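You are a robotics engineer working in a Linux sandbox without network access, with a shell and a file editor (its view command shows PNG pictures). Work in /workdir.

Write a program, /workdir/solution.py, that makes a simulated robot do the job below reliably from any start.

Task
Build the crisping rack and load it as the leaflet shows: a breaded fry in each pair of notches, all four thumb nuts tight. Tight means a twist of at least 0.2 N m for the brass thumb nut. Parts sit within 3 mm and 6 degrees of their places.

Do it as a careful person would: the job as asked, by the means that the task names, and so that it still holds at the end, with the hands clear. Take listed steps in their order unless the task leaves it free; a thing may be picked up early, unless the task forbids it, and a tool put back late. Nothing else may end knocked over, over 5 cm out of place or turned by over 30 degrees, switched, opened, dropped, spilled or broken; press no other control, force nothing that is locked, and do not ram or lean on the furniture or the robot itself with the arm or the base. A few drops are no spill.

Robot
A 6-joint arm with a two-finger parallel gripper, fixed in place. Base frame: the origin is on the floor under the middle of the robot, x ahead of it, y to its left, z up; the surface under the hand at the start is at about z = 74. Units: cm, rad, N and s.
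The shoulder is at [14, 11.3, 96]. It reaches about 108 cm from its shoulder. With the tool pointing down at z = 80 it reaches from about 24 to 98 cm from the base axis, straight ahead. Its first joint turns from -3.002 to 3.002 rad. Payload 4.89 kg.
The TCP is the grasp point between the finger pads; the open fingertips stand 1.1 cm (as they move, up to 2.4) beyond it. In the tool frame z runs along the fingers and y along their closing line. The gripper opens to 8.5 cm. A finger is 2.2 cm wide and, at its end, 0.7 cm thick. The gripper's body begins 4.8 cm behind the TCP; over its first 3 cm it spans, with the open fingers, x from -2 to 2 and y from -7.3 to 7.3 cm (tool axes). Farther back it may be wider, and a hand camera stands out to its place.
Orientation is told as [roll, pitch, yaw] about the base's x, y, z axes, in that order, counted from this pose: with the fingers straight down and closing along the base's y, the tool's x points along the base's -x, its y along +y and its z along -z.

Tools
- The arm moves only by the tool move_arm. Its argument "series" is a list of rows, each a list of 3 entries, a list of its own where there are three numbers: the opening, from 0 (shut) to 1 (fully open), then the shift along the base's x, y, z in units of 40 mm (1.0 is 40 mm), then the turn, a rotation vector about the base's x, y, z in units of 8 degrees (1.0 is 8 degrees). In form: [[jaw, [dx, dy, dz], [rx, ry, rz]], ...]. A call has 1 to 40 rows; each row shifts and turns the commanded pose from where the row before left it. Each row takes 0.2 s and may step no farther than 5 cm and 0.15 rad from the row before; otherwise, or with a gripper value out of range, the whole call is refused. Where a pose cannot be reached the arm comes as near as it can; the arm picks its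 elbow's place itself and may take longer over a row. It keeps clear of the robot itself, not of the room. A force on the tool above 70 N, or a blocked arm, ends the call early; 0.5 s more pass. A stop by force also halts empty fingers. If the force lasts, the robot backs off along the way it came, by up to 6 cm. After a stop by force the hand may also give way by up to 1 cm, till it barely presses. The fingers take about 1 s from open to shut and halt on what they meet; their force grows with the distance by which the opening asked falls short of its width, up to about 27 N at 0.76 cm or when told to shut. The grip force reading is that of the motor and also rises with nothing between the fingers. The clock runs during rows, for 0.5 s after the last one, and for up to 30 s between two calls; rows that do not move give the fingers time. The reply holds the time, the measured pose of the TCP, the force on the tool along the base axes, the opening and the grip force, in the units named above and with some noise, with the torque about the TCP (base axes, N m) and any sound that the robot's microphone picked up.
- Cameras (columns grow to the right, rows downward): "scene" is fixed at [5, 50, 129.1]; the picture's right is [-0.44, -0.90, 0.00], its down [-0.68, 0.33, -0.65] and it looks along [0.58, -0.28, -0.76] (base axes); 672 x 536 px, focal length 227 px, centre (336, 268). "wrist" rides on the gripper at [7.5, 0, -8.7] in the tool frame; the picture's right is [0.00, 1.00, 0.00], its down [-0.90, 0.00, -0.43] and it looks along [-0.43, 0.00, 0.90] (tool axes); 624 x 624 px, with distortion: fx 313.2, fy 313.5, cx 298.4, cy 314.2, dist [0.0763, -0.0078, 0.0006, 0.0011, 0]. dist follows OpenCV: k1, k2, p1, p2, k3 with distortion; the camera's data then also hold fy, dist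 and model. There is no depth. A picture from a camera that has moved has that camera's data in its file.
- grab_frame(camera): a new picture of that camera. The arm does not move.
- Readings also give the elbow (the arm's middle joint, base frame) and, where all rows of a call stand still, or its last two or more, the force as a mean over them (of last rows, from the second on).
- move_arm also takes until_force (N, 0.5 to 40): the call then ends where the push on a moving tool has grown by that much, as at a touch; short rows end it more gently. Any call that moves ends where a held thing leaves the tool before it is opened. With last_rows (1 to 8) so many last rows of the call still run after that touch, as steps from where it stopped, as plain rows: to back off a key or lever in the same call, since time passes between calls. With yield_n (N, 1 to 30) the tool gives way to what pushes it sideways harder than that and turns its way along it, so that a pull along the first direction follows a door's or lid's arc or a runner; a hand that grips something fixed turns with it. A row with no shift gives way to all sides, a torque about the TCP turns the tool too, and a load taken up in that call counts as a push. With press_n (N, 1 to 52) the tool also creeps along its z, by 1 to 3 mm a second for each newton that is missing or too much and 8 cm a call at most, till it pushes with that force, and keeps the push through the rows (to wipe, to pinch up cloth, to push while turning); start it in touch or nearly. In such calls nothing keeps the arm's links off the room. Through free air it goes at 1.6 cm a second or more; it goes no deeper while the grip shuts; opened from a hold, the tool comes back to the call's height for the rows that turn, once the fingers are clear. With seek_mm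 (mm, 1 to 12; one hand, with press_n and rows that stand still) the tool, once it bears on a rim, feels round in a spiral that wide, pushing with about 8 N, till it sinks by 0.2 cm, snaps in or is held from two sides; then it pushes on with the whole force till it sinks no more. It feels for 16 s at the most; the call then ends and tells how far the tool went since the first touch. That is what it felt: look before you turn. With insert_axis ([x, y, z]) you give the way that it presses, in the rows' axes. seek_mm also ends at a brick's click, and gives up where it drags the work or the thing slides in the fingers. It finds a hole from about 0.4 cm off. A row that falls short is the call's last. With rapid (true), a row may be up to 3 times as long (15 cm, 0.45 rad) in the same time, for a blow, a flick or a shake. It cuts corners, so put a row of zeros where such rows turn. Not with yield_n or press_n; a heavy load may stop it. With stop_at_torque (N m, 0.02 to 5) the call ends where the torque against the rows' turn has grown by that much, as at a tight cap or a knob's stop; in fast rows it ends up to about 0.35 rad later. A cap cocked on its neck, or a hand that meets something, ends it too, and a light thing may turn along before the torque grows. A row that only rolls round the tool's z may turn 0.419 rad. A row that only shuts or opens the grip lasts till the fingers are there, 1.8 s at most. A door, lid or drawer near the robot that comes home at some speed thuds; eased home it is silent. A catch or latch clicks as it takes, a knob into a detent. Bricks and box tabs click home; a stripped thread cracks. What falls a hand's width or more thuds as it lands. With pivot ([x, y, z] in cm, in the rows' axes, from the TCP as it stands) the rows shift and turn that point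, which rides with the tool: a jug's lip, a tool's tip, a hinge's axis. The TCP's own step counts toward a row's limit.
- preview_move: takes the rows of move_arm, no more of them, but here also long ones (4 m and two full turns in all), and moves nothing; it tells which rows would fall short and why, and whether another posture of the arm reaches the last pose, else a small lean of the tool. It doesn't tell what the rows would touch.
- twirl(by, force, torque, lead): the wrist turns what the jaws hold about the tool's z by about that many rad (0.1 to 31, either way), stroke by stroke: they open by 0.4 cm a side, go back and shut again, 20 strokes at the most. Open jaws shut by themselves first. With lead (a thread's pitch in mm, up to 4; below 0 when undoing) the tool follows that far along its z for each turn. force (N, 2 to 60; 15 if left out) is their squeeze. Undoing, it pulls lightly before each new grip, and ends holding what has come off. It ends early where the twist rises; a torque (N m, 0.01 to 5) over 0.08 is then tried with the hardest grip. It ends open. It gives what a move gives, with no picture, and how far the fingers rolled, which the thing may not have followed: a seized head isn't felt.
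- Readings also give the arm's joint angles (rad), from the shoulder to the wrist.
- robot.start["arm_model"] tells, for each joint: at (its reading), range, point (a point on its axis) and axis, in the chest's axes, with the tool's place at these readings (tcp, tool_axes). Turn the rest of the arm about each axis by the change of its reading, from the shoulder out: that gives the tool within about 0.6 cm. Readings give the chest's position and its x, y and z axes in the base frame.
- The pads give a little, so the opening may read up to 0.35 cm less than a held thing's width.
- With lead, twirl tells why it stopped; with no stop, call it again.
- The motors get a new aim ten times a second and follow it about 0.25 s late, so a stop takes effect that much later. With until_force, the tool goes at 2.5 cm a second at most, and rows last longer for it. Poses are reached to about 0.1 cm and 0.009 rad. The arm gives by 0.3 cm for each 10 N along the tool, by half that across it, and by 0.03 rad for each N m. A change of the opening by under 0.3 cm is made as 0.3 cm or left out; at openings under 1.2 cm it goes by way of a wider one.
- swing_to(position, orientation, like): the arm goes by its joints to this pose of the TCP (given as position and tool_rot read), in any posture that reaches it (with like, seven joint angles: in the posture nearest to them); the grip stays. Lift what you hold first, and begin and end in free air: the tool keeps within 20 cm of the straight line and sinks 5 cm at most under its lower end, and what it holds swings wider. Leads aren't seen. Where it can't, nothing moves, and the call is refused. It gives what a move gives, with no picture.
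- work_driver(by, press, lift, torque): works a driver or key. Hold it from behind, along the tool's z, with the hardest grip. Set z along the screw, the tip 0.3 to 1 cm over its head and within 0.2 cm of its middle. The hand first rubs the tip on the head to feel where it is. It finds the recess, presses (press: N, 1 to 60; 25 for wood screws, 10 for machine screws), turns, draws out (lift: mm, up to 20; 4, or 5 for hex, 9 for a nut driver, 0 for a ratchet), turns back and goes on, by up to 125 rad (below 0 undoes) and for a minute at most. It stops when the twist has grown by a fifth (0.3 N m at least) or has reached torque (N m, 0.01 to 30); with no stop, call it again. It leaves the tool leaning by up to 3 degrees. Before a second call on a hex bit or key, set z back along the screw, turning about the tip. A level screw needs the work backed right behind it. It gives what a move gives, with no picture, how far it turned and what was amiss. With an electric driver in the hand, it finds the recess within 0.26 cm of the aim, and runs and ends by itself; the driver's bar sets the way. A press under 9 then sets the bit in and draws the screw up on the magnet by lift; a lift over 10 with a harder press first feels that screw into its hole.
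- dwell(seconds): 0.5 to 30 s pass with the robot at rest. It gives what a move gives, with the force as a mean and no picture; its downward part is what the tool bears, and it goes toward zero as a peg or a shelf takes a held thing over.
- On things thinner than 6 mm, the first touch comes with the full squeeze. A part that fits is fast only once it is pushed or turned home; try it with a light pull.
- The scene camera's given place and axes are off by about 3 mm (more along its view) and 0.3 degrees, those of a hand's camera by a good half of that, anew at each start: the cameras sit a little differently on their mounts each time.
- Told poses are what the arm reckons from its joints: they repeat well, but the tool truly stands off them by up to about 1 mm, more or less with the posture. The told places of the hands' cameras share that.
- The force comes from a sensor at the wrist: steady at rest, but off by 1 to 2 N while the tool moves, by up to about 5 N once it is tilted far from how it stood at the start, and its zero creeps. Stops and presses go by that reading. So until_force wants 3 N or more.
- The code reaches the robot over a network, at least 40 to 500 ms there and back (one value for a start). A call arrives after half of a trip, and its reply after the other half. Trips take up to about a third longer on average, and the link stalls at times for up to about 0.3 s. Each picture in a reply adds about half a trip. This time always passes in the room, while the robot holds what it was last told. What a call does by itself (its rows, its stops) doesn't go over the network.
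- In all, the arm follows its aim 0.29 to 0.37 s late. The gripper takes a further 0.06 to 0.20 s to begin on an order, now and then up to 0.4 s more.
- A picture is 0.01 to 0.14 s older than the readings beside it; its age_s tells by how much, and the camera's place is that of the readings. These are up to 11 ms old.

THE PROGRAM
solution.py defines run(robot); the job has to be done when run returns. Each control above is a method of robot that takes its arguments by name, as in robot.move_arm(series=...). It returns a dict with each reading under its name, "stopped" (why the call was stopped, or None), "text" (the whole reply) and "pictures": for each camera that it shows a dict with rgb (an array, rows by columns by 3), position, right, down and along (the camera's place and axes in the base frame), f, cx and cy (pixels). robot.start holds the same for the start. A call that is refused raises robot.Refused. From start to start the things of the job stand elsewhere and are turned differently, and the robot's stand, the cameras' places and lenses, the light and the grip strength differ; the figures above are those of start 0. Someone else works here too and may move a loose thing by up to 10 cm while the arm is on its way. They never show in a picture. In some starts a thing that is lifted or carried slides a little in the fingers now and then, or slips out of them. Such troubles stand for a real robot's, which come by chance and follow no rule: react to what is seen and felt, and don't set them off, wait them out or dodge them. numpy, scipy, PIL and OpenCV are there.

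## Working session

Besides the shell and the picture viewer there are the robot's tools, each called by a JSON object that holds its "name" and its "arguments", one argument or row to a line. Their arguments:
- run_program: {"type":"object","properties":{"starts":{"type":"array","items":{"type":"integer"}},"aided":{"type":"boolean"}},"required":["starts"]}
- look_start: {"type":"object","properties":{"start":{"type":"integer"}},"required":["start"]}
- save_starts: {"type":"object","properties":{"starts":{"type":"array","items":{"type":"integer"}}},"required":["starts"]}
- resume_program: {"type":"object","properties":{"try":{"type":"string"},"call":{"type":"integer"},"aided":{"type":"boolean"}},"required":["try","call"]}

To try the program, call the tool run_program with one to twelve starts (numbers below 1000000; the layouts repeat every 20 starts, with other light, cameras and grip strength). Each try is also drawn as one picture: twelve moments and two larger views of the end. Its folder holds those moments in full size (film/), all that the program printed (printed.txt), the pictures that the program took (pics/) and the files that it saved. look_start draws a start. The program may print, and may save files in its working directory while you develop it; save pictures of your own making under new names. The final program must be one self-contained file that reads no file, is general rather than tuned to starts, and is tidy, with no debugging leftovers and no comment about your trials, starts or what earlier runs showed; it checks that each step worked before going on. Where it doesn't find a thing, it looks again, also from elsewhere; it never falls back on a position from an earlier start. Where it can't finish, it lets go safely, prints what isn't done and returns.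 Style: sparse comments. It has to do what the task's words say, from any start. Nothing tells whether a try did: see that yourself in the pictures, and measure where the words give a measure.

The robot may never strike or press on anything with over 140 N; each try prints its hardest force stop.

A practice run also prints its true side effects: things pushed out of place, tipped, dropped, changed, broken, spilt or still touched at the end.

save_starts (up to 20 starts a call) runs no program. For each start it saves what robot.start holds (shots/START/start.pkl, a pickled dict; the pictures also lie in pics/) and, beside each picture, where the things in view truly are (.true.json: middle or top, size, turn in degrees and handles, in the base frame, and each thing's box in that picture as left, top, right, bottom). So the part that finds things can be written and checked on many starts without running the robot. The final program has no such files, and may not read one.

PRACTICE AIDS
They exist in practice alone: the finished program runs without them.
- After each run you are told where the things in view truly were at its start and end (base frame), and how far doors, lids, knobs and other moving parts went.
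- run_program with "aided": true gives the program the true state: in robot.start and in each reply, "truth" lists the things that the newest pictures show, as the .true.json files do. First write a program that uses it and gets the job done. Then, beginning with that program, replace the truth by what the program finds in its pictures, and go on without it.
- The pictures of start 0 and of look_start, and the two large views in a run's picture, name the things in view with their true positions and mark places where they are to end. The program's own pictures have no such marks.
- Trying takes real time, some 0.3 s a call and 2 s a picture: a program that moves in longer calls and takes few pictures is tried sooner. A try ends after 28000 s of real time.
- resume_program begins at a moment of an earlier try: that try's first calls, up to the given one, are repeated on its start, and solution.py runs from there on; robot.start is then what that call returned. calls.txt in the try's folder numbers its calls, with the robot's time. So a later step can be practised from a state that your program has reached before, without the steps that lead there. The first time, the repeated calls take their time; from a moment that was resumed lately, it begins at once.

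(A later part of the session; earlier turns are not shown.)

```bash
cd /workdir && sed -n 1240,1560p solution.py
```

```text
            def distance(slot):
                return apart(thing.place, (self.pan @ slot)[:3, 3])
            for slot in sorted(slots, key=distance) if part.round else slots:
                grasp = self.grasp_for(thing, slot)
                if grasp:
                    cost = grasp.cost + 0.03 * distance(slot) + (thing.sightings < 2) - 12 * self.urgency(thing)
                    options.append((cost, thing, slot))
                    break
        return min(options, key=lambda o: o[0])[1:] if options else (None, None)

    def in_the_way(self, part):
        """A loose thing that lies close to a part of this sort and that the hand can take, or None."""
        for wanted, thing in itertools.permutations(self.loose, 2):
            if wanted.kind.part is part and thing.kind is not FRIES:
                skin = apply(inv(wanted.T) @ thing.T, thing.kind.skin)
                if box_distance(skin, [np.outer(wanted.kind.half, (-1, 1))]) < 2.0 and self.grasp_for(thing, None):
                    return thing
        return None

    def let_go(self, opening):
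        self.arm.grip(opening)
        self.kind = None

    def examine(self, thing):
        """Finds from two sides how a part lies that seems to have fallen over; tells whether it is such a part."""
        azimuth = self.arm.polar(thing.place)[1]
        views = [self.look_down_on(thing.T, 13 + 2 * thing.kind.long, azimuth + np.array(turns), 1.5)
                 for turns in ((0, np.pi), (1.6, -1.6))]
        kinds, foot = [kind for kind in KINDS if kind.part is thing.kind.part], thing.place - UP * thing.kind.half[2]
        if thing.kind.long:
            spread, starts = SLOPING + [0, 0, 0, 0.3, 0, 0], [(kind, thing.T) for kind in kinds[1:]]
            starts += [(kind, T) for kind in kinds[1:] for view in views
                       for T, _ in kind.finder(view, kind) if thing.shuts_out(kind, T)]
            starts = [(kind, T @ pose(yaw=yaw, roll=roll))
                      for kind, T in starts for yaw in (0, np.pi) for roll in (0, -0.7, 0.7)]
        else:
            spread, views = FLAT * [1, 1, 0, 0, 0, 3], [view.past(self.solids()) for view in views]
            starts = [(kind, pose(foot + UP * kind.half[2], yaw))
                      for kind in kinds for yaw in ALL_ROUND[::24 if kind.round else 2]]
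        T, support, seen, kind = max(((*fit(views, kind.outlines, T, spread, 0.6), kind) for kind, T in starts),
                                     key=lambda f: f[1] - f[3].doubt - 0.05 * abs(f[0][2, 1]))
        if support > 0.68 and seen > 0.4:
            thing.update(kind, T)
            return True
        self.lookalikes.append(thing.place)
        return False

    def close_in(self, thing, slot):
        """Hovers over the part and measures it from there; gives the grasp, or None if it has gone."""
        grasp = self.grasp_for(thing, slot)
        for _ in range(4):
            if thing.kind.becomes:
                return self.grasp_for(thing, slot) if self.examine(thing) else None
            if grasp is None:
                break
            T = grasp.tool
            self.travel(self.within_reach(self.raised(tool_pose(T[:3, 3], yaw_of(T), max(-0.3, lean_of(T))))), grasp.gap)
            if thing.on_rack:
                return grasp
            before, view = thing.place, self.look()
            if thing not in self.take_stock(view, thing.kind.part):
                T, support, seen = fit([view], thing.kind.outlines, thing.T, FLAT, 0.5)
                if support < 0.62 or seen < 0.4:
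                    break
                thing.T = T
            grasp = self.grasp_for(thing, slot)
            if apart(before, thing.place) < 0.7 and not thing.kind.becomes:
                return grasp
        return None

    def take_hold(self, kind, grasp):
        """Lowers the fingers and shuts them, a little further each time that a soft part gives way."""
        short = self.lower(grasp.tool, 4.0)
        if short > 0.25:
            # Where a finger meets something low, a hard part is taken higher up.
            if kind.squeeze or short > kind.half[2] - kind.toe + 0.1:
                return False
            self.arm.move(shifted(self.arm.aim, 0.3 * UP))
        for more in (0.0, 0.12, 0.24) if kind.squeeze else (0.0,):
            width, force = self.arm.grip(kind.squeeze - more), self.arm.reply["grip_force"]
            fits = (-1.2 if kind is TOPPLING_RAILS else -0.45) < width - grasp.width < 0.25
            if fits and 1.5 < force and (force < 15 or not kind.squeeze) and not self.arm.dropped:
                return True
            self.arm.grip(grasp.gap)
        return False

    def pick(self, thing, slot):
        self.handled[thing.kind.part].append(thing.place)
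        grasp = self.close_in(thing, slot)
        self.loose.remove(thing)
        if grasp is None:
            return False
        kind, T, gap = thing.kind, grasp.tool, grasp.gap
        if np.abs(T[:3, :3] - self.arm.aim[:3, :3]).max() > 0.1 or kind.becomes:
            self.travel(self.within_reach(self.raised(T)), gap)
        over = shifted(T, UP * (2 * kind.half[2] - kind.toe + 1.0))
        way = [shifted(over, 2 * UP)] * (apart(over[:3, 3], self.arm.aim[:3, 3]) > 2)
        if not self.arm.move(*way, over, step=2.0, opening=gap) or not self.take_hold(kind, grasp):
            self.failed.append(T)
            return False
        self.kind, self.taken_at, self.held = grasp.kind, T, inv(T) @ grasp.frame
        self.held[:3, 3] = apply(inv(self.arm.measured), thing.place) * (1, 0, 1)
        return True

    def free_places(self, points):
        """Poses for the held part on the stretch of table where parts have lain, the roomy and handy ones first."""
        kind, others, places = self.kind, cKDTree(points), []
        area = Delaunay(np.concatenate(self.table + [apply(self.pan, PAN_SKIN)])[:, :2])
        middles = box(*np.linspace(area.min_bound, area.max_bound, 40).T, [kind.level])
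        for yaw in ALL_ROUND[:12 if kind.long else 1]:
            skins = middles[:, None] + apply(pose(yaw=yaw), kind.skin)
            inside = (area.find_simplex(0.8 * skins[..., :2] + 0.2 * middles[:, None, :2]) >= 0).all(1)
            for p, room in zip(middles[inside], others.query(skins[inside], distance_upper_bound=8)[0].min(1)):
                if room > 1.2 and not self.in_pan(p):
                    cost = 0.3 * abs(self.arm.polar(p)[0] - 56) + 0.05 * apart(p, self.arm.aim[:3, 3])
                    places.append((cost - 1.5 * min(room, 8), pose(p, yaw)))
        return [T for _, T in sorted(places, key=lambda place: place[0])]

    def resting_poses(self):
        """Tool poses that set the held part down; one that is still to be tipped, so that it can be."""
        kind, points, tried = self.kind, self.obstacles(), []
        for spot in self.free_places(points) if kind is not FRIES else ():
            if len(tried) < 3 and all(apart(spot[:3, 3], p) > 3 for p in tried):
                for _, turn in self.turns_for(kind, self.held, spot, points, 12):
                    grasp = kind.tips and self.grasp_for(Thing(kind, spot @ pose(yaw=turn)), None)
                    if not kind.tips or grasp and grasp.kind is not kind:
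                        tried.append(spot[:3, 3])
                        yield spot @ pose(yaw=turn) @ inv(self.held)
                        break
        yield self.taken_at

    def put_down(self):
        for goal in self.resting_poses():
            self.travel(self.within_reach(self.raised(goal)))
            if not self.arm.dropped and self.arm.move(shifted(goal, 5 * UP), step=2.0):
                if self.lower(shifted(goal, -0.3 * UP), 3.5) < 0.9:
                    break
            if self.arm.dropped:
                break
        if self.kind is TOPPLING_RAILS:
            # The lower finger slides out level from under the rail, and the upper one draws it over.
            self.let_go(self.arm.gap + 0.5)
            self.arm.move(shifted(self.arm.aim, 0.2 * UP - 2.5 * unit(self.arm.aim[:3, 2] * (1, 1, 0))), step=0.4)
        else:
            self.let_go(self.arm.gap + 0.8)
        self.arm.move(self.arm.aim @ pose((0, 0, -4)), step=1.0)

    def line_up(self, slot, turn):
        """Hovers over the place and measures the pan and the held part there; gives the tool's pose at the seat."""
        for _ in range(4):
            seat = self.pan @ slot @ pose(yaw=turn) @ inv(self.held)
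            # From a little way back, a held fry hides the one below it.
            hover = self.raised(shifted(seat, -3.5 * heading(yaw_of(seat))) if self.kind is FRIES else seat)
            self.travel(hover)
            if self.arm.dropped:
                return None
            view = self.look()
            if not self.see_held(view):
                return None
            if not self.follow_pan(view):
                self.spot_pan()
                continue
            before, seat = seat, self.pan @ slot @ pose(yaw=turn) @ inv(self.held)
            if np.abs(seat - before)[:3, :3].max() < 0.1 and apart(seat[:3, 3], before[:3, 3]) < 1.2:
                return seat
        return None

    def lay(self, seat):
        above = at_height(seat, self.arm.aim[2, 3] - 0.5)
        return self.arm.move(above) and self.lower(shifted(seat, 0.08 * UP), 3.5) < 0.4

    def thread_on(self, slot, seat, seek):
        """Lowers a rail, spacer or nut over the tips of the posts, till it bears on its seat or on the thread."""
        rest = 0.6 * (self.kind is NUTS)
        drop = POST_TOP + self.kind.half[2] - slot[2, 3] - rest + 0.5
        goal = shifted(seat, UP * (rest - 0.5))
        if not self.arm.move(shifted(goal, UP * (drop + 0.5)), step=1.0, rest=1):
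            return False
        short = self.lower(goal, 8.0)
        if seek and short > max(drop - 0.6, 0.9) and not self.arm.dropped:
            self.arm.move(rest=4, press_n=6.0, seek_mm=3.0)
            self.arm.forget()
            if self.arm.measured[2, 3] < goal[2, 3] + drop - 0.4:
                short = self.lower(at_height(self.arm.aim, goal[2, 3]), 8.0)
        if 0.9 < short < drop - 0.45 and not self.arm.dropped:
            short = self.lower(at_height(self.arm.aim, goal[2, 3]), 14.0)
        return short < 0.9 and (self.arm.reply["stopped"] is not None or self.arm.reply["ft_force"][2] > 3)

    def tighten(self, slot):
        """Runs the nut down and tightens it. A nut that binds at once is taken off again."""
        nut = self.arm.aim @ self.held
        square = grasp_pose(NUTS, at_height(self.pan @ slot, nut[2, 3] + 0.1), yaw_of(self.arm.aim), 0.0)
        if np.linalg.norm((square - self.arm.aim)[:3, 3]) > 0.3 or abs(lean_of(self.arm.aim)) > 0.04:
            self.arm.grip(NUTS.width + 1.0)
            self.arm.move(shifted(square, 0.5 * UP), square, step=0.5)
        turned = 0.0
        # A weak grip may slide on the nut, so later calls ask for less, though more than the 0.2 N m wanted.
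        for torque in (0.3, 0.3, 0.3, 0.26, 0.26, 0.23, 0.23, 0.23):
            rolled, stopped = self.arm.twirl(by=25.0, torque=torque, lead=1.0)
            turned += rolled
            if self.arm.gap < NUTS.width - 0.5:
                return False
            if stopped:
                if turned > 20:
                    return True
                self.arm.twirl(by=-turned - 8.0, torque=0.5, lead=-1.0)
                return False
        raise Trouble("a thumb nut doesn't come tight")

    def is_over(self, slot):
        return apart((self.arm.aim @ self.held)[:3, 3], (self.pan @ slot)[:3, 3]) < self.kind.half[0]

    def place(self, slot):
        kind = self.kind
        # A nut that fell on its post may have caught the thread, so it isn't lifted.
        if kind is NUTS and self.is_over(slot) and self.tighten(slot):
            self.let_go(kind.width + 1.0)
            return True
        turns = self.turns_for(kind, self.held, self.pan @ slot, self.obstacles(), 4)
        for attempt in range(4 if turns else 0):
            seat = self.line_up(slot, turns[0][1])
            if seat is None or self.clearance(seat, kind.width + 1.0, self.obstacles()) < 0:
                break
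            done = self.lay(seat) if kind is FRIES else self.thread_on(slot, seat, attempt > 0)
            if self.arm.dropped:
                break
            if done and (kind is not NUTS or self.tighten(slot)):
                self.let_go(kind.width + 1.0)
                return True
        return False

    def check(self, kind, slot, view=None, fell=False):
        """Tells whether the part sits in its place. One that sits badly is noted as loose again.

        So is a nut or a fry that merely fell there.
        """
        goal, found = self.pan @ slot, None
        for height, turn in ((11, 0), (15, np.pi / 2)) if view is None else ((0, 0), (11, 0), (15, np.pi / 2)):
            if height:
                view = self.look_down_on(goal, height, yaw_of(goal) + turn + np.array([0, np.pi]))
            good, T = self.seated(view, kind, slot)
            if good and not (fell and kind in (NUTS, FRIES)):
                return True
            found = T if found is None else found
        if kind is NUTS and not fell:
            raise Trouble("a thumb nut that felt tight isn't seen in its place")
        if found is not None:
            self.loose.append(Thing(kind, found, on_rack=True))
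        return False

    def fill(self, part, slots):
        """Puts one part in one of these places, and gives that place."""
        knocked = False
        for _ in range(16):
            if knocked and not any(self.in_pan(t.place) for t in self.loose):
                knocked = False
                self.review(LOWER_FRIES)
            thing, slot = self.choose(part, slots)
            if thing is None:
                if self.search(part):
                    continue
                thing, self.failed = self.in_the_way(part), []
                if thing is None:
                    raise Trouble(f"no {part.name} is to be seen where the hand can take it")
            if self.pick(thing, slot) and slot is not None and thing.kind is part and self.place(slot):
                self.rise()
                if self.check(part, slot, None if part is FRIES else self.look()):
                    return slot
            over = self.kind is part and slot is not None and self.is_over(slot)
            if self.kind and not self.arm.dropped and self.arm.gap > 0.9:
                self.put_down()
            lost, self.kind = self.kind is not None, None
            self.handled[thing.kind.part].append(self.arm.aim[:3, 3])
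            if over and (lost or part is not SPACERS) and self.check(part, slot, fell=True):
                return slot
            knocked |= lost and not self.missing(LOWER_FRIES) and len(self.missing(UPPER_RAILS)) == 2
            self.search(thing.kind.part, everywhere=lost and not any(t.on_rack for t in self.loose))
        raise Trouble(f"a {part.name} would not go into its place")

    def missing(self, slots):
        return [slot for slot in slots if not any(slot is filled for _, filled in self.built)]

    def do_step(self, kind, slots):
        while self.missing(slots):
            slot = self.fill(kind, self.missing(slots))
            self.built.append((kind, slot))

    def review(self, fries):
        """Checks this layer of fries and the nuts once more, and lays a fry anew that is out of place."""
        for _ in range(3):
            view = self.look_down_on(self.pan, 25, yaw_of(self.pan) + np.array([-0.5, 0.5]) * np.pi)
            self.built = [(kind, slot) for kind, slot in self.built
                          if kind is SPACERS or slot[2, 3] < fries[0][2, 3] or self.check(kind, slot, view)]
            if not self.missing(fries):
                return
            self.do_step(FRIES, fries)

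    def build(self):
        self.survey()
        for _, kind, slots in STEPS:
            self.do_step(kind, slots)
        self.review(UPPER_FRIES)

    def withdraw(self):
        if self.kind:
            self.put_down()
        radius, azimuth = self.arm.polar(self.arm.aim[:3, 3])
        spot = at_height(pose(self.arm.hub + np.clip(radius, 45, 60) * heading(azimuth)), TABLE + 32)[:3, 3]
        self.travel(tool_pose(spot, azimuth), FULL_GAP)


def run(robot):
    job = Job(robot)
    for stage in (job.build, job.withdraw):
        try:
            stage()
        except Exception as trouble:
            print("Stopped:", trouble)
    undone = [f"{len(job.missing(slots))} of the {name}" for name, _, slots in STEPS if job.missing(slots)]
    print("Not done: " + ", ".join(undone) if undone else "The rack is built, tightened and loaded.")
```

{"name": "run_program", "arguments": {
  "starts": [502,503,505,506,507,509,510,511,514,517,519,508],
  "aided": false
}}

```text
start 502: the program ran to its end; ended at 3868 s after 614 calls; force stops 0; side effects: none; picture: runs/044_start502/film.png
truly, at the start (base frame, cm): drip pan middle [54.5, 24.5, 79.6], turned -43.0 degrees; notched rail middle [25.1, 34.1, 74.9], turned -49.0 degrees; rack spacer middle [58.5, 47.0, 76.0], turned 143.0 degrees; notched rail middle [28.0, 41.1, 74.9], turned -44.0 degrees; rack spacer middle [32.8, 67.6, 76.0], turned 106.0 degrees; notched rail middle [30.3, 46.1, 74.9], turned -43.0 degrees; rack spacer middle [46.9, 50.6, 76.0], turned 105.0 degrees; notched rail middle [35.2, 49.1, 74.9], turned -46.0 degrees; rack spacer middle [44.3, 7.7, 76.0], turned -143.0 degrees; breaded fry middle [69.3, 5.9, 75.3], turned -54.0 degrees; breaded fry middle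 [72.2, 1.6, 75.3], turned -58.0 degrees; breaded fry middle [75.1, -2.8, 75.3], turned -55.0 degrees; breaded fry middle [78.1, -7.1, 75.3], turned -59.0 degrees; breaded fry middle [80.5, 13.4, 75.3], turned -57.0 degrees; breaded fry middle [83.4, 9.0, 75.3], turned -53.0 degrees; breaded fry middle [86.3, 4.7, 75.3], turned -58.0 degrees
truly, at the end (base frame, cm): drip pan middle [54.4, 24.4, 79.6], turned -44.0 degrees; notched rail middle [51.9, 21.9, 77.1], turned -44.0 degrees; rack spacer middle [48.6, 34.9, 80.0], turned 160.0 degrees; notched rail middle [56.9, 27.1, 82.9], turned -44.0 degrees; rack spacer middle [65.2, 19.1, 80.0], turned 92.0 degrees; notched rail middle [51.9, 21.8, 82.9], turned 136.0 degrees; rack spacer middle [43.6, 29.8, 80.0], turned 113.0 degrees; notched rail middle [56.9, 27.1, 77.1], turned 136.0 degrees; rack spacer middle [60.1, 13.9, 80.0], turned -81.0 degrees; breaded fry middle [59.1, 19.8, 77.9], turned -44.0 degrees; breaded fry middle [52.8, 25.9, 77.9], turned -44.0 degrees; breaded fry middle [75.1, -2.8, 75.3], turned -55.0 degrees; breaded fry middle [78.1, -7.1, 75.3], turned -59.0 degrees; breaded fry middle [56.0, 22.9, 77.9], turned -44.0 degrees; breaded fry middle [49.6, 29.0, 77.9], turned -44.0 degrees; breaded fry middle [86.3, 4.7, 75.3], turned -58.0 degrees
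Stopped: a thumb nut would not go into its place
Not done: 3 of the thumb nuts, 4 of the upper fries

start 503: the program ran to its end; ended at 1218 s after 311 calls; force stops 0; side effects: none; picture: runs/044_start503/film.png
truly, at the start (base frame, cm): drip pan middle [71.0, 26.3, 79.6], turned -44.0 degrees; notched rail middle [42.4, 30.0, 74.9], turned -43.0 degrees; rack spacer middle [61.2, 49.7, 76.0], turned 111.0 degrees; notched rail middle [29.6, 35.3, 74.9], turned 142.0 degrees; rack spacer middle [36.2, 44.0, 76.0], turned 129.0 degrees; notched rail middle [76.7, 43.8, 74.9], turned -47.0 degrees; rack spacer middle [68.9, 45.3, 76.0], turned -118.0 degrees; notched rail middle [47.4, 44.0, 74.9], turned -53.0 degrees; rack spacer middle [57.5, 53.1, 76.0], turned -42.0 degrees; breaded fry middle [80.3, -2.9, 75.3], turned -30.0 degrees; breaded fry middle [84.8, -5.7, 75.3], turned -34.0 degrees; breaded fry middle [89.2, -8.4, 75.3], turned -31.0 degrees; breaded fry middle [93.6, -11.2, 75.3], turned -35.0 degrees; breaded fry middle [87.4, 8.4, 75.3], turned -33.0 degrees; breaded fry middle [91.8, 5.7, 75.3], turned -29.0 degrees; breaded fry middle [96.3, 2.9, 75.3], turned -34.0 degrees
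truly, at the end (base frame, cm): drip pan middle [70.9, 26.2, 79.6], turned -44.0 degrees; notched rail middle [68.5, 23.6, 82.9], turned -44.0 degrees; rack spacer middle [60.2, 31.7, 80.0], turned 158.0 degrees; notched rail middle [73.5, 28.7, 82.9], turned 136.0 degrees; rack spacer middle [76.7, 15.6, 80.0], turned 129.0 degrees; notched rail middle [73.5, 28.8, 77.1], turned -44.0 degrees; rack spacer middle [65.2, 36.9, 80.0], turned -103.0 degrees; notched rail middle [68.5, 23.6, 77.1], turned 136.0 degrees; rack spacer middle [81.7, 20.8, 80.0], turned -21.0 degrees; breaded fry middle [69.4, 27.7, 77.9], turned -44.0 degrees; breaded fry middle [75.7, 21.6, 83.7], turned -44.0 degrees; breaded fry middle [72.6, 24.7, 83.7], turned -44.0 degrees; breaded fry middle [69.4, 27.8, 83.7], turned -45.0 degrees; breaded fry middle [75.7, 21.5, 77.9], turned -44.0 degrees; breaded fry middle [72.5, 24.6, 77.9], turned -44.0 degrees; breaded fry middle [66.2, 30.8, 77.9], turned -44.0 degrees
The rack is built, tightened and loaded.

start 505: the program ran to its end; ended at 1414 s after 304 calls; force stops 0; side effects: none; picture: runs/044_start505/film.png
truly, at the start (base frame, cm): drip pan middle [56.0, 26.4, 79.6], turned -43.0 degrees; notched rail middle [21.6, 36.4, 74.9], turned -44.0 degrees; rack spacer middle [33.1, 59.5, 76.0], turned -113.0 degrees; notched rail middle [24.7, 41.1, 74.9], turned 131.0 degrees; rack spacer middle [54.6, 49.3, 76.0], turned -41.0 degrees; notched rail middle [31.2, 42.7, 74.9], turned -49.0 degrees; rack spacer middle [42.9, 40.9, 76.0], turned -136.0 degrees; notched rail middle [17.7, 33.3, 74.9], turned 135.0 degrees; rack spacer middle [31.3, 53.0, 76.0], turned 105.0 degrees; breaded fry middle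 [69.9, 3.1, 75.3], turned -42.0 degrees; breaded fry middle [73.7, -0.5, 75.3], turned -46.0 degrees; breaded fry middle [77.4, -4.1, 75.3], turned -43.0 degrees; breaded fry middle [81.2, -7.7, 75.3], turned -47.0 degrees; breaded fry middle [79.2, 12.8, 75.3], turned -45.0 degrees; breaded fry middle [82.9, 9.2, 75.3], turned -41.0 degrees; breaded fry middle [86.7, 5.6, 75.3], turned -46.0 degrees
truly, at the end (base frame, cm): drip pan middle [56.0, 26.3, 79.6], turned -43.0 degrees; notched rail middle [58.4, 28.9, 82.9], turned 137.0 degrees; rack spacer middle [61.9, 15.8, 80.0], turned -125.0 degrees; notched rail middle [53.5, 23.6, 77.1], turned -43.0 degrees; rack spacer middle [45.1, 31.5, 80.0], turned -21.0 degrees; notched rail middle [58.4, 28.9, 77.1], turned 137.0 degrees; rack spacer middle [50.1, 36.8, 80.0], turned -110.0 degrees; notched rail middle [53.5, 23.6, 82.9], turned -43.0 degrees; rack spacer middle [66.8, 21.0, 80.0], turned 115.0 degrees; breaded fry middle [57.6, 24.8, 77.9], turned -43.0 degrees; breaded fry middle [51.2, 30.9, 77.9], turned -43.0 degrees; breaded fry middle [57.6, 24.9, 83.7], turned -43.0 degrees; breaded fry middle [51.1, 30.9, 83.7], turned -43.0 degrees; breaded fry middle [60.8, 21.8, 77.9], turned -43.0 degrees; breaded fry middle [54.4, 27.8, 77.9], turned -43.0 degrees; breaded fry middle [60.7, 21.8, 83.7], turned -43.0 degrees
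The rack is built, tightened and loaded.

start 506: the program ran to its end; ended at 1333 s after 302 calls; force stops 0; side effects: none; picture: runs/044_start506/film.png
truly, at the start (base frame, cm): drip pan middle [68.8, 38.0, 79.6], turned -47.0 degrees; notched rail middle [32.0, 41.8, 74.9], turned -46.0 degrees; rack spacer middle [48.1, 62.9, 76.0], turned 64.0 degrees; notched rail middle [33.8, 46.7, 74.9], turned -47.0 degrees; rack spacer middle [45.5, 68.3, 76.0], turned 52.0 degrees; notched rail middle [38.0, 53.5, 74.9], turned -42.0 degrees; rack spacer middle [46.0, 54.3, 76.0], turned -92.0 degrees; notched rail middle [33.5, 32.6, 74.9], turned -42.0 degrees; rack spacer middle [55.3, 58.7, 76.0], turned -70.0 degrees; breaded fry middle [75.0, 10.6, 75.3], turned -48.0 degrees; breaded fry middle [78.3, 6.6, 75.3], turned -52.0 degrees; breaded fry middle [81.7, 2.6, 75.3], turned -49.0 degrees; breaded fry middle [85.0, -1.4, 75.3], turned -53.0 degrees; breaded fry middle [85.2, 19.2, 75.3], turned -51.0 degrees; breaded fry middle [88.6, 15.2, 75.3], turned -47.0 degrees; breaded fry middle [91.9, 11.3, 75.3], turned -52.0 degrees
truly, at the end (base frame, cm): drip pan middle [68.8, 37.9, 79.6], turned -47.0 degrees; notched rail middle [66.2, 35.4, 82.9], turned -47.0 degrees; rack spacer middle [79.3, 32.0, 80.0], turned 65.0 degrees; notched rail middle [71.4, 40.4, 82.9], turned 133.0 degrees; rack spacer middle [74.0, 27.0, 80.0], turned 50.0 degrees; notched rail middle [66.2, 35.4, 77.1], turned -47.0 degrees; rack spacer middle [58.3, 43.8, 80.0], turned -94.0 degrees; notched rail middle [71.5, 40.4, 77.1], turned -47.0 degrees; rack spacer middle [63.6, 48.7, 80.0], turned -70.0 degrees; breaded fry middle [67.4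, 39.5, 77.9], turned -47.0 degrees; breaded fry middle [64.3, 42.8, 77.9], turned -47.0 degrees; breaded fry middle [67.3, 39.6, 83.7], turned -47.0 degrees; breaded fry middle [64.3, 42.7, 83.7], turned -47.0 degrees; breaded fry middle [73.4, 33.1, 77.9], turned -47.0 degrees; breaded fry middle [70.3, 36.2, 77.9], turned -47.0 degrees; breaded fry middle [73.4, 33.2, 83.7], turned -47.0 degrees
The rack is built, tightened and loaded.

start 507: the program ran to its end; ended at 1228 s after 305 calls; force stops 0; side effects: none; picture: runs/044_start507/film.png
truly, at the start (base frame, cm): drip pan middle [73.0, 32.3, 79.6], turned -45.0 degrees; notched rail middle [36.9, 39.4, 74.9], turned -39.0 degrees; rack spacer middle [62.0, 71.6, 76.0], turned -45.0 degrees; notched rail middle [44.3, 45.3, 74.9], turned -45.0 degrees; rack spacer middle [55.8, 55.4, 76.0], turned -125.0 degrees; notched rail middle [47.3, 50.0, 74.9], turned -42.0 degrees; rack spacer middle [71.9, 51.0, 76.0], turned -90.0 degrees; notched rail middle [50.8, 53.5, 74.9], turned -44.0 degrees; rack spacer middle [78.4, 44.0, 76.0], turned -35.0 degrees; breaded fry middle [87.0, 9.2, 75.3], turned -51.0 degrees; breaded fry middle [90.2, 5.1, 75.3], turned -55.0 degrees; breaded fry middle [93.3, 0.9, 75.3], turned -52.0 degrees; breaded fry middle [96.5, -3.2, 75.3], turned -56.0 degrees; breaded fry middle [97.7, 17.3, 75.3], turned -54.0 degrees; breaded fry middle [100.8, 13.2, 75.3], turned -50.0 degrees; breaded fry middle [104.0, 9.0, 75.3], turned -55.0 degrees
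truly, at the end (base frame, cm): drip pan middle [73.0, 32.2, 79.6], turned -45.0 degrees; notched rail middle [70.5, 29.7, 77.1], turned -45.0 degrees; rack spacer middle [78.6, 21.6, 80.0], turned -45.0 degrees; notched rail middle [70.5, 29.7, 82.9], turned -45.0 degrees; rack spacer middle [83.7, 26.7, 80.0], turned -125.0 degrees; notched rail middle [75.6, 34.8, 77.1], turned -45.0 degrees; rack spacer middle [67.5, 42.9, 80.0], turned -69.0 degrees; notched rail middle [75.6, 34.8, 82.9], turned -45.0 degrees; rack spacer middle [62.4, 37.9, 80.0], turned -21.0 degrees; breaded fry middle [77.7, 27.6, 77.9], turned -45.0 degrees; breaded fry middle [74.6, 30.7, 77.9], turned -45.0 degrees; breaded fry middle [71.5, 33.9, 77.9], turned -45.0 degrees; breaded fry middle [77.6, 27.7, 83.7], turned -45.0 degrees; breaded fry middle [68.4, 37.0, 77.9], turned -45.0 degrees; breaded fry middle [74.5, 30.8, 83.7], turned -45.0 degrees; breaded fry middle [71.5, 33.8, 83.7], turned -45.0 degrees
The rack is built, tightened and loaded.

start 509: the program ran to its end; ended at 1267 s after 309 calls; force stops 0; side effects: none; picture: runs/044_start509/film.png
truly, at the start (base frame, cm): drip pan middle [52.8, 29.6, 79.6], turned -45.0 degrees; notched rail middle [17.0, 39.8, 74.9], turned -56.0 degrees; rack spacer middle [53.4, 46.5, 76.0], turned -175.0 degrees; notched rail middle [21.4, 45.6, 74.9], turned -47.0 degrees; rack spacer middle [45.0, 54.6, 76.0], turned -133.0 degrees; notched rail middle [49.7, 67.5, 74.9], turned 44.0 degrees; rack spacer middle [30.6, 66.5, 76.0], turned 41.0 degrees; notched rail middle [33.3, 53.1, 74.9], turned -39.0 degrees; rack spacer middle [31.6, 41.4, 76.0], turned -129.0 degrees; breaded fry middle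 [65.5, 10.0, 75.3], turned -53.0 degrees; breaded fry middle [68.5, 5.8, 75.3], turned -57.0 degrees; breaded fry middle [71.5, 1.5, 75.3], turned -54.0 degrees; breaded fry middle [74.5, -2.7, 75.3], turned -58.0 degrees; breaded fry middle [76.4, 17.8, 75.3], turned -56.0 degrees; breaded fry middle [79.4, 13.5, 75.3], turned -52.0 degrees; breaded fry middle [82.4, 9.3, 75.3], turned -57.0 degrees
truly, at the end (base frame, cm): drip pan middle [52.8, 29.6, 79.6], turned -45.0 degrees; notched rail middle [50.3, 27.0, 82.9], turned 135.0 degrees; rack spacer middle [63.5, 24.1, 80.0], turned -146.0 degrees; notched rail middle [55.3, 32.1, 82.9], turned 135.0 degrees; rack spacer middle [47.1, 40.2, 80.0], turned -133.0 degrees; notched rail middle [55.3, 32.1, 77.1], turned -45.0 degrees; rack spacer middle [58.5, 19.0, 80.0], turned 22.0 degrees; notched rail middle [50.3, 27.0, 77.1], turned -45.0 degrees; rack spacer middle [42.1, 35.1, 80.0], turned -128.0 degrees; breaded fry middle [57.5, 25.0, 77.9], turned -45.0 degrees; breaded fry middle [51.2, 31.1, 77.9], turned -45.0 degrees; breaded fry middle [57.5, 25.0, 83.7], turned -45.0 degrees; breaded fry middle [51.2, 31.1, 83.7], turned -45.0 degrees; breaded fry middle [54.3, 28.0, 77.9], turned -45.0 degrees; breaded fry middle [48.1, 34.2, 77.9], turned -45.0 degrees; breaded fry middle [54.3, 28.0, 83.7], turned -45.0 degrees
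The rack is built, tightened and loaded.

start 510: the program ran to its end; ended at 1250 s after 313 calls; force stops 0; side effects: none; picture: runs/044_start510/film.png
truly, at the start (base frame, cm): drip pan middle [57.9, 25.0, 79.6], turned -45.0 degrees; notched rail middle [22.8, 30.7, 74.9], turned -57.0 degrees; rack spacer middle [29.1, 53.7, 76.0], turned -154.0 degrees; notched rail middle [27.1, 38.3, 74.9], turned -36.0 degrees; rack spacer middle [46.8, 11.4, 76.0], turned 68.0 degrees; notched rail middle [32.5, 42.6, 74.9], turned -45.0 degrees; rack spacer middle [51.9, 45.3, 76.0], turned 76.0 degrees; notched rail middle [53.8, 50.5, 74.9], turned 133.0 degrees; rack spacer middle [44.9, 39.5, 76.0], turned -42.0 degrees; breaded fry middle [71.8, -1.6, 75.3], turned -34.0 degrees; breaded fry middle [76.0, -4.6, 75.3], turned -38.0 degrees; breaded fry middle [80.2, -7.7, 75.3], turned -35.0 degrees; breaded fry middle [84.4, -10.8, 75.3], turned -39.0 degrees; breaded fry middle [79.7, 9.2, 75.3], turned -37.0 degrees; breaded fry middle [83.9, 6.2, 75.3], turned -33.0 degrees; breaded fry middle [88.1, 3.1, 75.3], turned -38.0 degrees
truly, at the end (base frame, cm): drip pan middle [57.9, 25.0, 79.6], turned -45.0 degrees; notched rail middle [55.4, 22.5, 82.9], turned 135.0 degrees; rack spacer middle [68.6, 19.4, 80.0], turned -168.0 degrees; notched rail middle [55.4, 22.4, 77.1], turned -45.0 degrees; rack spacer middle [63.5, 14.2, 80.0], turned 112.0 degrees; notched rail middle [60.5, 27.6, 77.1], turned -45.0 degrees; rack spacer middle [47.3, 30.6, 80.0], turned 90.0 degrees; notched rail middle [60.5, 27.5, 82.9], turned 135.0 degrees; rack spacer middle [52.4, 35.7, 80.0], turned -23.0 degrees; breaded fry middle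 [59.4, 23.4, 77.9], turned -45.0 degrees; breaded fry middle [56.4, 26.5, 77.9], turned -45.0 degrees; breaded fry middle [56.3, 26.6, 83.7], turned -45.0 degrees; breaded fry middle [53.2, 29.6, 83.7], turned -45.0 degrees; breaded fry middle [62.5, 20.3, 77.9], turned -45.0 degrees; breaded fry middle [53.2, 29.7, 77.9], turned -45.0 degrees; breaded fry middle [62.5, 20.2, 83.7], turned -45.0 degrees
The rack is built, tightened and loaded.

start 511: the program ran to its end; ended at 1364 s after 374 calls; force stops 0; side effects: none; picture: runs/044_start511/film.png
truly, at the start (base frame, cm): drip pan middle [51.7, 17.7, 79.6], turned -138.0 degrees; notched rail middle [19.3, 30.7, 74.9], turned -44.0 degrees; rack spacer middle [32.6, 61.6, 76.0], turned 53.0 degrees; notched rail middle [20.3, 38.5, 74.9], turned -43.0 degrees; rack spacer middle [52.1, 42.1, 76.0], turned -62.0 degrees; notched rail middle [28.6, 39.9, 74.9], turned -48.0 degrees; rack spacer middle [59.8, 42.1, 76.0], turned 142.0 degrees; notched rail middle [34.8, 45.0, 74.9], turned -58.0 degrees; rack spacer middle [53.6, 55.8, 76.0], turned -57.0 degrees; breaded fry middle [56.1, -1.0, 75.3], turned -46.0 degrees; breaded fry middle [59.6, -4.8, 75.3], turned -50.0 degrees; breaded fry middle [63.1, -8.7, 75.3], turned -47.0 degrees; breaded fry middle [66.6, -12.6, 75.3], turned -51.0 degrees; breaded fry middle [66.1, 8.0, 75.3], turned -49.0 degrees; breaded fry middle [69.6, 4.1, 75.3], turned -45.0 degrees; breaded fry middle [73.1, 0.3, 75.3], turned -50.0 degrees
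truly, at the end (base frame, cm): drip pan middle [51.6, 17.7, 79.6], turned -138.0 degrees; notched rail middle [54.0, 15.0, 82.9], turned 42.0 degrees; rack spacer middle [40.7, 12.8, 80.0], turned -55.0 degrees; notched rail middle [49.3, 20.4, 82.9], turned -138.0 degrees; rack spacer middle [62.7, 22.7, 80.0], turned 81.0 degrees; notched rail middle [49.3, 20.4, 77.1], turned -138.0 degrees; rack spacer middle [57.9, 28.0, 80.0], turned 64.0 degrees; notched rail middle [54.1, 15.0, 77.1], turned -138.0 degrees; rack spacer middle [45.4, 7.4, 80.0], turned -70.0 degrees; breaded fry middle [46.7, 13.4, 77.9], turned -138.0 degrees; breaded fry middle [53.4, 19.2, 77.9], turned -138.0 degrees; breaded fry middle [53.3, 19.2, 83.7], turned -138.0 degrees; breaded fry middle [56.7, 22.1, 83.7], turned -138.0 degrees; breaded fry middle [50.1, 16.3, 77.9], turned -138.0 degrees; breaded fry middle [56.6, 22.1, 77.9], turned -138.0 degrees; breaded fry middle [46.8, 13.3, 83.7], turned -138.0 degrees
The rack is built, tightened and loaded.

start 514: the program ran to its end; ended at 1325 s after 321 calls; force stops 0; side effects: none; picture: runs/044_start514/film.png
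truly, at the start (base frame, cm): drip pan middle [70.6, 33.6, 79.6], turned -51.0 degrees; notched rail middle [39.2, 31.7, 74.9], turned 148.0 degrees; rack spacer middle [51.8, 75.2, 76.0], turned 96.0 degrees; notched rail middle [36.9, 45.1, 74.9], turned -40.0 degrees; rack spacer middle [62.0, 70.5, 76.0], turned -74.0 degrees; notched rail middle [39.8, 49.1, 74.9], turned -46.0 degrees; rack spacer middle [52.1, 63.8, 76.0], turned 175.0 degrees; notched rail middle [46.3, 54.3, 74.9], turned -45.0 degrees; rack spacer middle [57.4, 26.9, 76.0], turned 49.0 degrees; breaded fry middle [76.9, 7.2, 75.3], turned -40.0 degrees; breaded fry middle [80.7, 3.7, 75.3], turned -44.0 degrees; breaded fry middle [84.6, 0.2, 75.3], turned -41.0 degrees; breaded fry middle [88.4, -3.3, 75.3], turned -45.0 degrees; breaded fry middle [85.9, 17.1, 75.3], turned -43.0 degrees; breaded fry middle [89.8, 13.6, 75.3], turned -39.0 degrees; breaded fry middle [93.6, 10.1, 75.3], turned -44.0 degrees
truly, at the end (base frame, cm): drip pan middle [70.5, 33.6, 79.6], turned -51.0 degrees; notched rail middle [73.3, 35.8, 77.1], turned 129.0 degrees; rack spacer middle [75.0, 22.4, 80.0], turned 90.0 degrees; notched rail middle [67.8, 31.4, 82.9], turned -51.0 degrees; rack spacer middle [80.6, 26.9, 80.0], turned -73.0 degrees; notched rail middle [73.4, 35.8, 82.9], turned -51.0 degrees; rack spacer middle [66.2, 44.8, 80.0], turned 169.0 degrees; notched rail middle [67.7, 31.3, 77.1], turned -51.0 degrees; rack spacer middle [60.5, 40.3, 80.0], turned 61.0 degrees; breaded fry middle [69.2, 35.4, 77.9], turned -51.0 degrees; breaded fry middle [69.2, 35.4, 83.7], turned -51.0 degrees; breaded fry middle [74.6, 28.5, 83.7], turned -52.0 degrees; breaded fry middle [71.9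, 32.0, 83.7], turned -51.0 degrees; breaded fry middle [74.6, 28.4, 77.9], turned -51.0 degrees; breaded fry middle [71.9, 31.8, 77.9], turned -51.0 degrees; breaded fry middle [66.4, 38.8, 77.9], turned -51.0 degrees
The rack is built, tightened and loaded.

start 517: the program ran to its end; ended at 1316 s after 307 calls; force stops 0; side effects: none; picture: runs/044_start517/film.png
truly, at the start (base frame, cm): drip pan middle [59.3, 32.6, 79.6], turned -47.0 degrees; notched rail middle [22.5, 40.2, 74.9], turned -45.0 degrees; rack spacer middle [44.1, 43.2, 76.0], turned 46.0 degrees; notched rail middle [28.6, 43.6, 74.9], turned -39.0 degrees; rack spacer middle [52.0, 55.6, 76.0], turned 25.0 degrees; notched rail middle [32.2, 48.8, 74.9], turned -44.0 degrees; rack spacer middle [22.0, 35.1, 76.0], turned 24.0 degrees; notched rail middle [39.7, 58.0, 74.9], turned -40.0 degrees; rack spacer middle [37.5, 26.9, 76.0], turned -30.0 degrees; breaded fry middle [68.7, 5.5, 75.3], turned -54.0 degrees; breaded fry middle [71.6, 1.2, 75.3], turned -58.0 degrees; breaded fry middle [74.5, -3.1, 75.3], turned -55.0 degrees; breaded fry middle [77.4, -7.4, 75.3], turned -59.0 degrees; breaded fry middle [79.9, 13.0, 75.3], turned -57.0 degrees; breaded fry middle [82.8, 8.7, 75.3], turned -53.0 degrees; breaded fry middle [85.7, 4.3, 75.3], turned -58.0 degrees
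truly, at the end (base frame, cm): drip pan middle [59.3, 32.5, 79.6], turned -48.0 degrees; notched rail middle [56.7, 30.1, 82.9], turned 133.0 degrees; rack spacer middle [64.5, 21.6, 80.0], turned 120.0 degrees; notched rail middle [62.0, 35.0, 82.9], turned -48.0 degrees; rack spacer middle [54.2, 43.4, 80.0], turned 20.0 degrees; notched rail middle [56.7, 30.1, 77.1], turned 132.0 degrees; rack spacer middle [69.8, 26.5, 80.0], turned 19.0 degrees; notched rail middle [62.0, 35.0, 77.1], turned -48.0 degrees; rack spacer middle [48.9, 38.5, 80.0], turned -3.0 degrees; breaded fry middle [60.8, 30.9, 77.9], turned -48.0 degrees; breaded fry middle [57.9, 34.2, 77.9], turned -47.0 degrees; breaded fry middle [57.8, 34.2, 83.7], turned -48.0 degrees; breaded fry middle [54.9, 37.4, 83.7], turned -47.0 degrees; breaded fry middle [63.8, 27.6, 77.9], turned -48.0 degrees; breaded fry middle [54.9, 37.4, 77.9], turned -47.0 degrees; breaded fry middle [63.8, 27.6, 83.7], turned -48.0 degrees
The rack is built, tightened and loaded.

start 519: the program ran to its end; ended at 1421 s after 353 calls; force stops 0; side effects: none; picture: runs/044_start519/film.png
truly, at the start (base frame, cm): drip pan middle [58.1, -23.6, 79.6], turned -87.0 degrees; notched rail middle [41.9, 2.9, 74.9], turned -88.0 degrees; rack spacer middle [77.4, 18.3, 76.0], turned 41.0 degrees; notched rail middle [47.0, 5.5, 74.9], turned -91.0 degrees; rack spacer middle [66.2, -4.6, 76.0], turned -162.0 degrees; notched rail middle [51.8, 8.3, 74.9], turned 87.0 degrees; rack spacer middle [81.7, 4.9, 76.0], turned 34.0 degrees; notched rail middle [61.7, 7.0, 74.9], turned -89.0 degrees; rack spacer middle [37.0, 8.6, 76.0], turned -75.0 degrees; breaded fry middle [52.6,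 -50.8, 75.3], turned -93.0 degrees; breaded fry middle [52.1, -56.0, 75.3], turned -97.0 degrees; breaded fry middle [51.6, -61.2, 75.3], turned -94.0 degrees; breaded fry middle [51.2, -66.3, 75.3], turned -98.0 degrees; breaded fry middle [65.9, -52.0, 75.3], turned -96.0 degrees; breaded fry middle [65.4, -57.2, 75.3], turned -92.0 degrees; breaded fry middle [65.0, -62.4, 75.3], turned -97.0 degrees
truly, at the end (base frame, cm): drip pan middle [58.2, -23.6, 79.6], turned -87.0 degrees; notched rail middle [54.6, -23.9, 77.1], turned -87.0 degrees; rack spacer middle [62.4, -34.9, 80.0], turned 13.0 degrees; notched rail middle [54.6, -23.9, 82.9], turned -87.0 degrees; rack spacer middle [61.1, -12.0, 80.0], turned -109.0 degrees; notched rail middle [61.8, -23.4, 82.9], turned 93.0 degrees; rack spacer middle [55.3, -35.3, 80.0], turned 116.0 degrees; notched rail middle [61.8, -23.5, 77.1], turned -87.0 degrees; rack spacer middle [53.8, -12.3, 80.0], turned -65.0 degrees; breaded fry middle [58.5, -30.2, 77.9], turned -87.0 degrees; breaded fry middle [58.1, -21.5, 77.9], turned -87.0 degrees; breaded fry middle [58.3, -25.9, 83.7], turned -87.0 degrees; breaded fry middle [58.1, -21.4, 83.7], turned -87.0 degrees; breaded fry middle [58.3, -25.9, 77.9], turned -87.0 degrees; breaded fry middle [57.7, -17.0, 77.9], turned -87.0 degrees; breaded fry middle [58.6, -30.3, 83.7], turned -87.0 degrees
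The rack is built, tightened and loaded.

start 508: the program ran to its end; ended at 1247 s after 304 calls; force stops 0; side effects: none; picture: runs/044_start508/film.png
truly, at the start (base frame, cm): drip pan middle [78.9, 27.1, 79.6], turned -45.0 degrees; notched rail middle [41.9, 36.1, 74.9], turned -41.0 degrees; rack spacer middle [64.5, 22.1, 76.0], turned -125.0 degrees; notched rail middle [46.0, 43.4, 74.9], turned -41.0 degrees; rack spacer middle [37.9, 32.8, 76.0], turned -166.0 degrees; notched rail middle [50.5, 47.3, 74.9], turned -47.0 degrees; rack spacer middle [49.5, 62.2, 76.0], turned 155.0 degrees; notched rail middle [58.7, 48.2, 74.9], turned -53.0 degrees; rack spacer middle [62.7, 65.0, 76.0], turned 98.0 degrees; breaded fry middle [85.3, -1.5, 75.3], turned -34.0 degrees; breaded fry middle [89.5, -4.6, 75.3], turned -38.0 degrees; breaded fry middle [93.7, -7.6, 75.3], turned -35.0 degrees; breaded fry middle [97.9, -10.7, 75.3], turned -39.0 degrees; breaded fry middle [93.1, 9.3, 75.3], turned -37.0 degrees; breaded fry middle [97.3, 6.3, 75.3], turned -33.0 degrees; breaded fry middle [101.5, 3.2, 75.3], turned -38.0 degrees
truly, at the end (base frame, cm): drip pan middle [78.8, 27.0, 79.6], turned -45.0 degrees; notched rail middle [76.4, 24.5, 82.9], turned -45.0 degrees; rack spacer middle [68.1, 32.5, 80.0], turned -94.0 degrees; notched rail middle [76.4, 24.4, 77.1], turned -45.0 degrees; rack spacer middle [84.5, 16.4, 80.0], turned -157.0 degrees; notched rail middle [81.4, 29.6, 82.9], turned -45.0 degrees; rack spacer middle [89.6, 21.5, 80.0], turned 158.0 degrees; notched rail middle [81.4, 29.5, 77.1], turned -45.0 degrees; rack spacer middle [73.2, 37.6, 80.0], turned 99.0 degrees; breaded fry middle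 [80.4, 25.4, 77.9], turned -45.0 degrees; breaded fry middle [77.3, 28.5, 77.9], turned -45.0 degrees; breaded fry middle [74.2, 31.7, 77.9], turned -45.0 degrees; breaded fry middle [80.5, 25.4, 83.7], turned -45.0 degrees; breaded fry middle [83.6, 22.3, 77.9], turned -45.0 degrees; breaded fry middle [83.6, 22.3, 83.7], turned -45.0 degrees; breaded fry middle [77.4, 28.5, 83.7], turned -45.0 degrees
The rack is built, tightened and loaded.
```

```bash
cd /workdir && ls runs/044_start502 && ls runs/044_start502/pics | wc -l && head -c 1500 runs/044_start502/calls.txt && grep -n twirl runs/044_start502/calls.txt | head -80
```

```text
calls.txt
film
film.png
pics
printed.txt
solution.py
290
1 0.2 s grab_frame
2 3.1 s move_arm
3 3.6 s grab_frame
4 8.0 s move_arm
5 8.5 s grab_frame
6 11.9 s move_arm
7 12.3 s grab_frame
8 20.9 s move_arm
9 21.4 s grab_frame
10 26.0 s move_arm
11 26.4 s grab_frame
12 30.1 s move_arm
13 30.5 s grab_frame
14 33.3 s move_arm
15 33.8 s grab_frame
16 37.6 s move_arm
17 38.0 s grab_frame
18 41.0 s move_arm
19 41.4 s grab_frame
20 52.4 s move_arm
21 52.8 s grab_frame
22 57.5 s move_arm
23 59.5 s move_arm
24 61.7 s move_arm
25 64.3 s move_arm
26 70.6 s move_arm
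27 71.0 s grab_frame
28 73.3 s move_arm
29 78.7 s move_arm
30 80.5 s move_arm
31 82.9 s move_arm
32 83.3 s grab_frame
33 87.5 s move_arm
34 87.9 s grab_frame
35 93.6 s move_arm
36 95.9 s move_arm
37 98.1 s move_arm
38 100.7 s move_arm
39 104.1 s move_arm
40 104.6 s grab_frame
41 107.0 s move_arm
42 112.4 s move_arm
43 114.2 s move_arm
44 116.6 s move_arm
45 117.1 s grab_frame
46 121.1 s move_arm
47 121.5 s grab_frame
48 124.2 s move_arm
49 126.2 s move_arm
50 128.2 s move_arm
51 130.9 s move_arm
52 133.5 s move_arm
53 133.9 s grab_frame
54 136.1 s move_arm
55 140.7 s move_arm
56 142.8 s move_arm
57 144.9 s move_arm
58 146.6 s move_arm
59 147.0 s grab_frame
60 150.3 s move_arm
61 150.8 s grab_frame
62 153.3 s move_arm
63 155.4 s move_arm
64 157.6 s move_arm
65 160.2 s move_arm
66 163.4 s move_arm
67 163.8 s grab_frame
68 166.0 s move_arm
69 170.6 s move_arm
70 172.6 s move_arm
71 174.8 s move_arm
72 176.4 s move_arm
73 176.8 s grab_frame
74 180.4 s move_arm
75 180.8 s grab_frame
76 18196:196 522.7 s twirl
197:197 587.7 s twirl
198:198 622.5 s twirl
217:217 719.2 s twirl
218:218 781.8 s twirl
219:219 811.6 s twirl
227:227 849.1 s twirl
228:228 908.2 s twirl
255:255 1028.1 s twirl
256:256 1094.7 s twirl
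278:278 1219.6 s twirl
279:279 1287.2 s twirl
301:301 1403.7 s twirl
302:302 1472.4 s twirl
324:324 1599.8 s twirl
325:325 1668.8 s twirl
347:347 1797.3 s twirl
348:348 1864.8 s twirl
370:370 1990.6 s twirl
371:371 2058.6 s twirl
393:393 2183.7 s twirl
394:394 2259.4 s twirl
416:416 2375.6 s twirl
417:417 2444.7 s twirl
439:439 2572.5 s twirl
440:440 2640.6 s twirl
462:462 2768.3 s twirl
463:463 2835.8 s twirl
491:491 2967.9 s twirl
492:492 3035.1 s twirl
520:520 3167.7 s twirl
521:521 3235.3 s twirl
543:543 3359.4 s twirl
544:544 3427.5 s twirl
566:566 3551.9 s twirl
567:567 3620.0 s twirl
595:595 3752.2 s twirl
596:596 3819.4 s twirl
```

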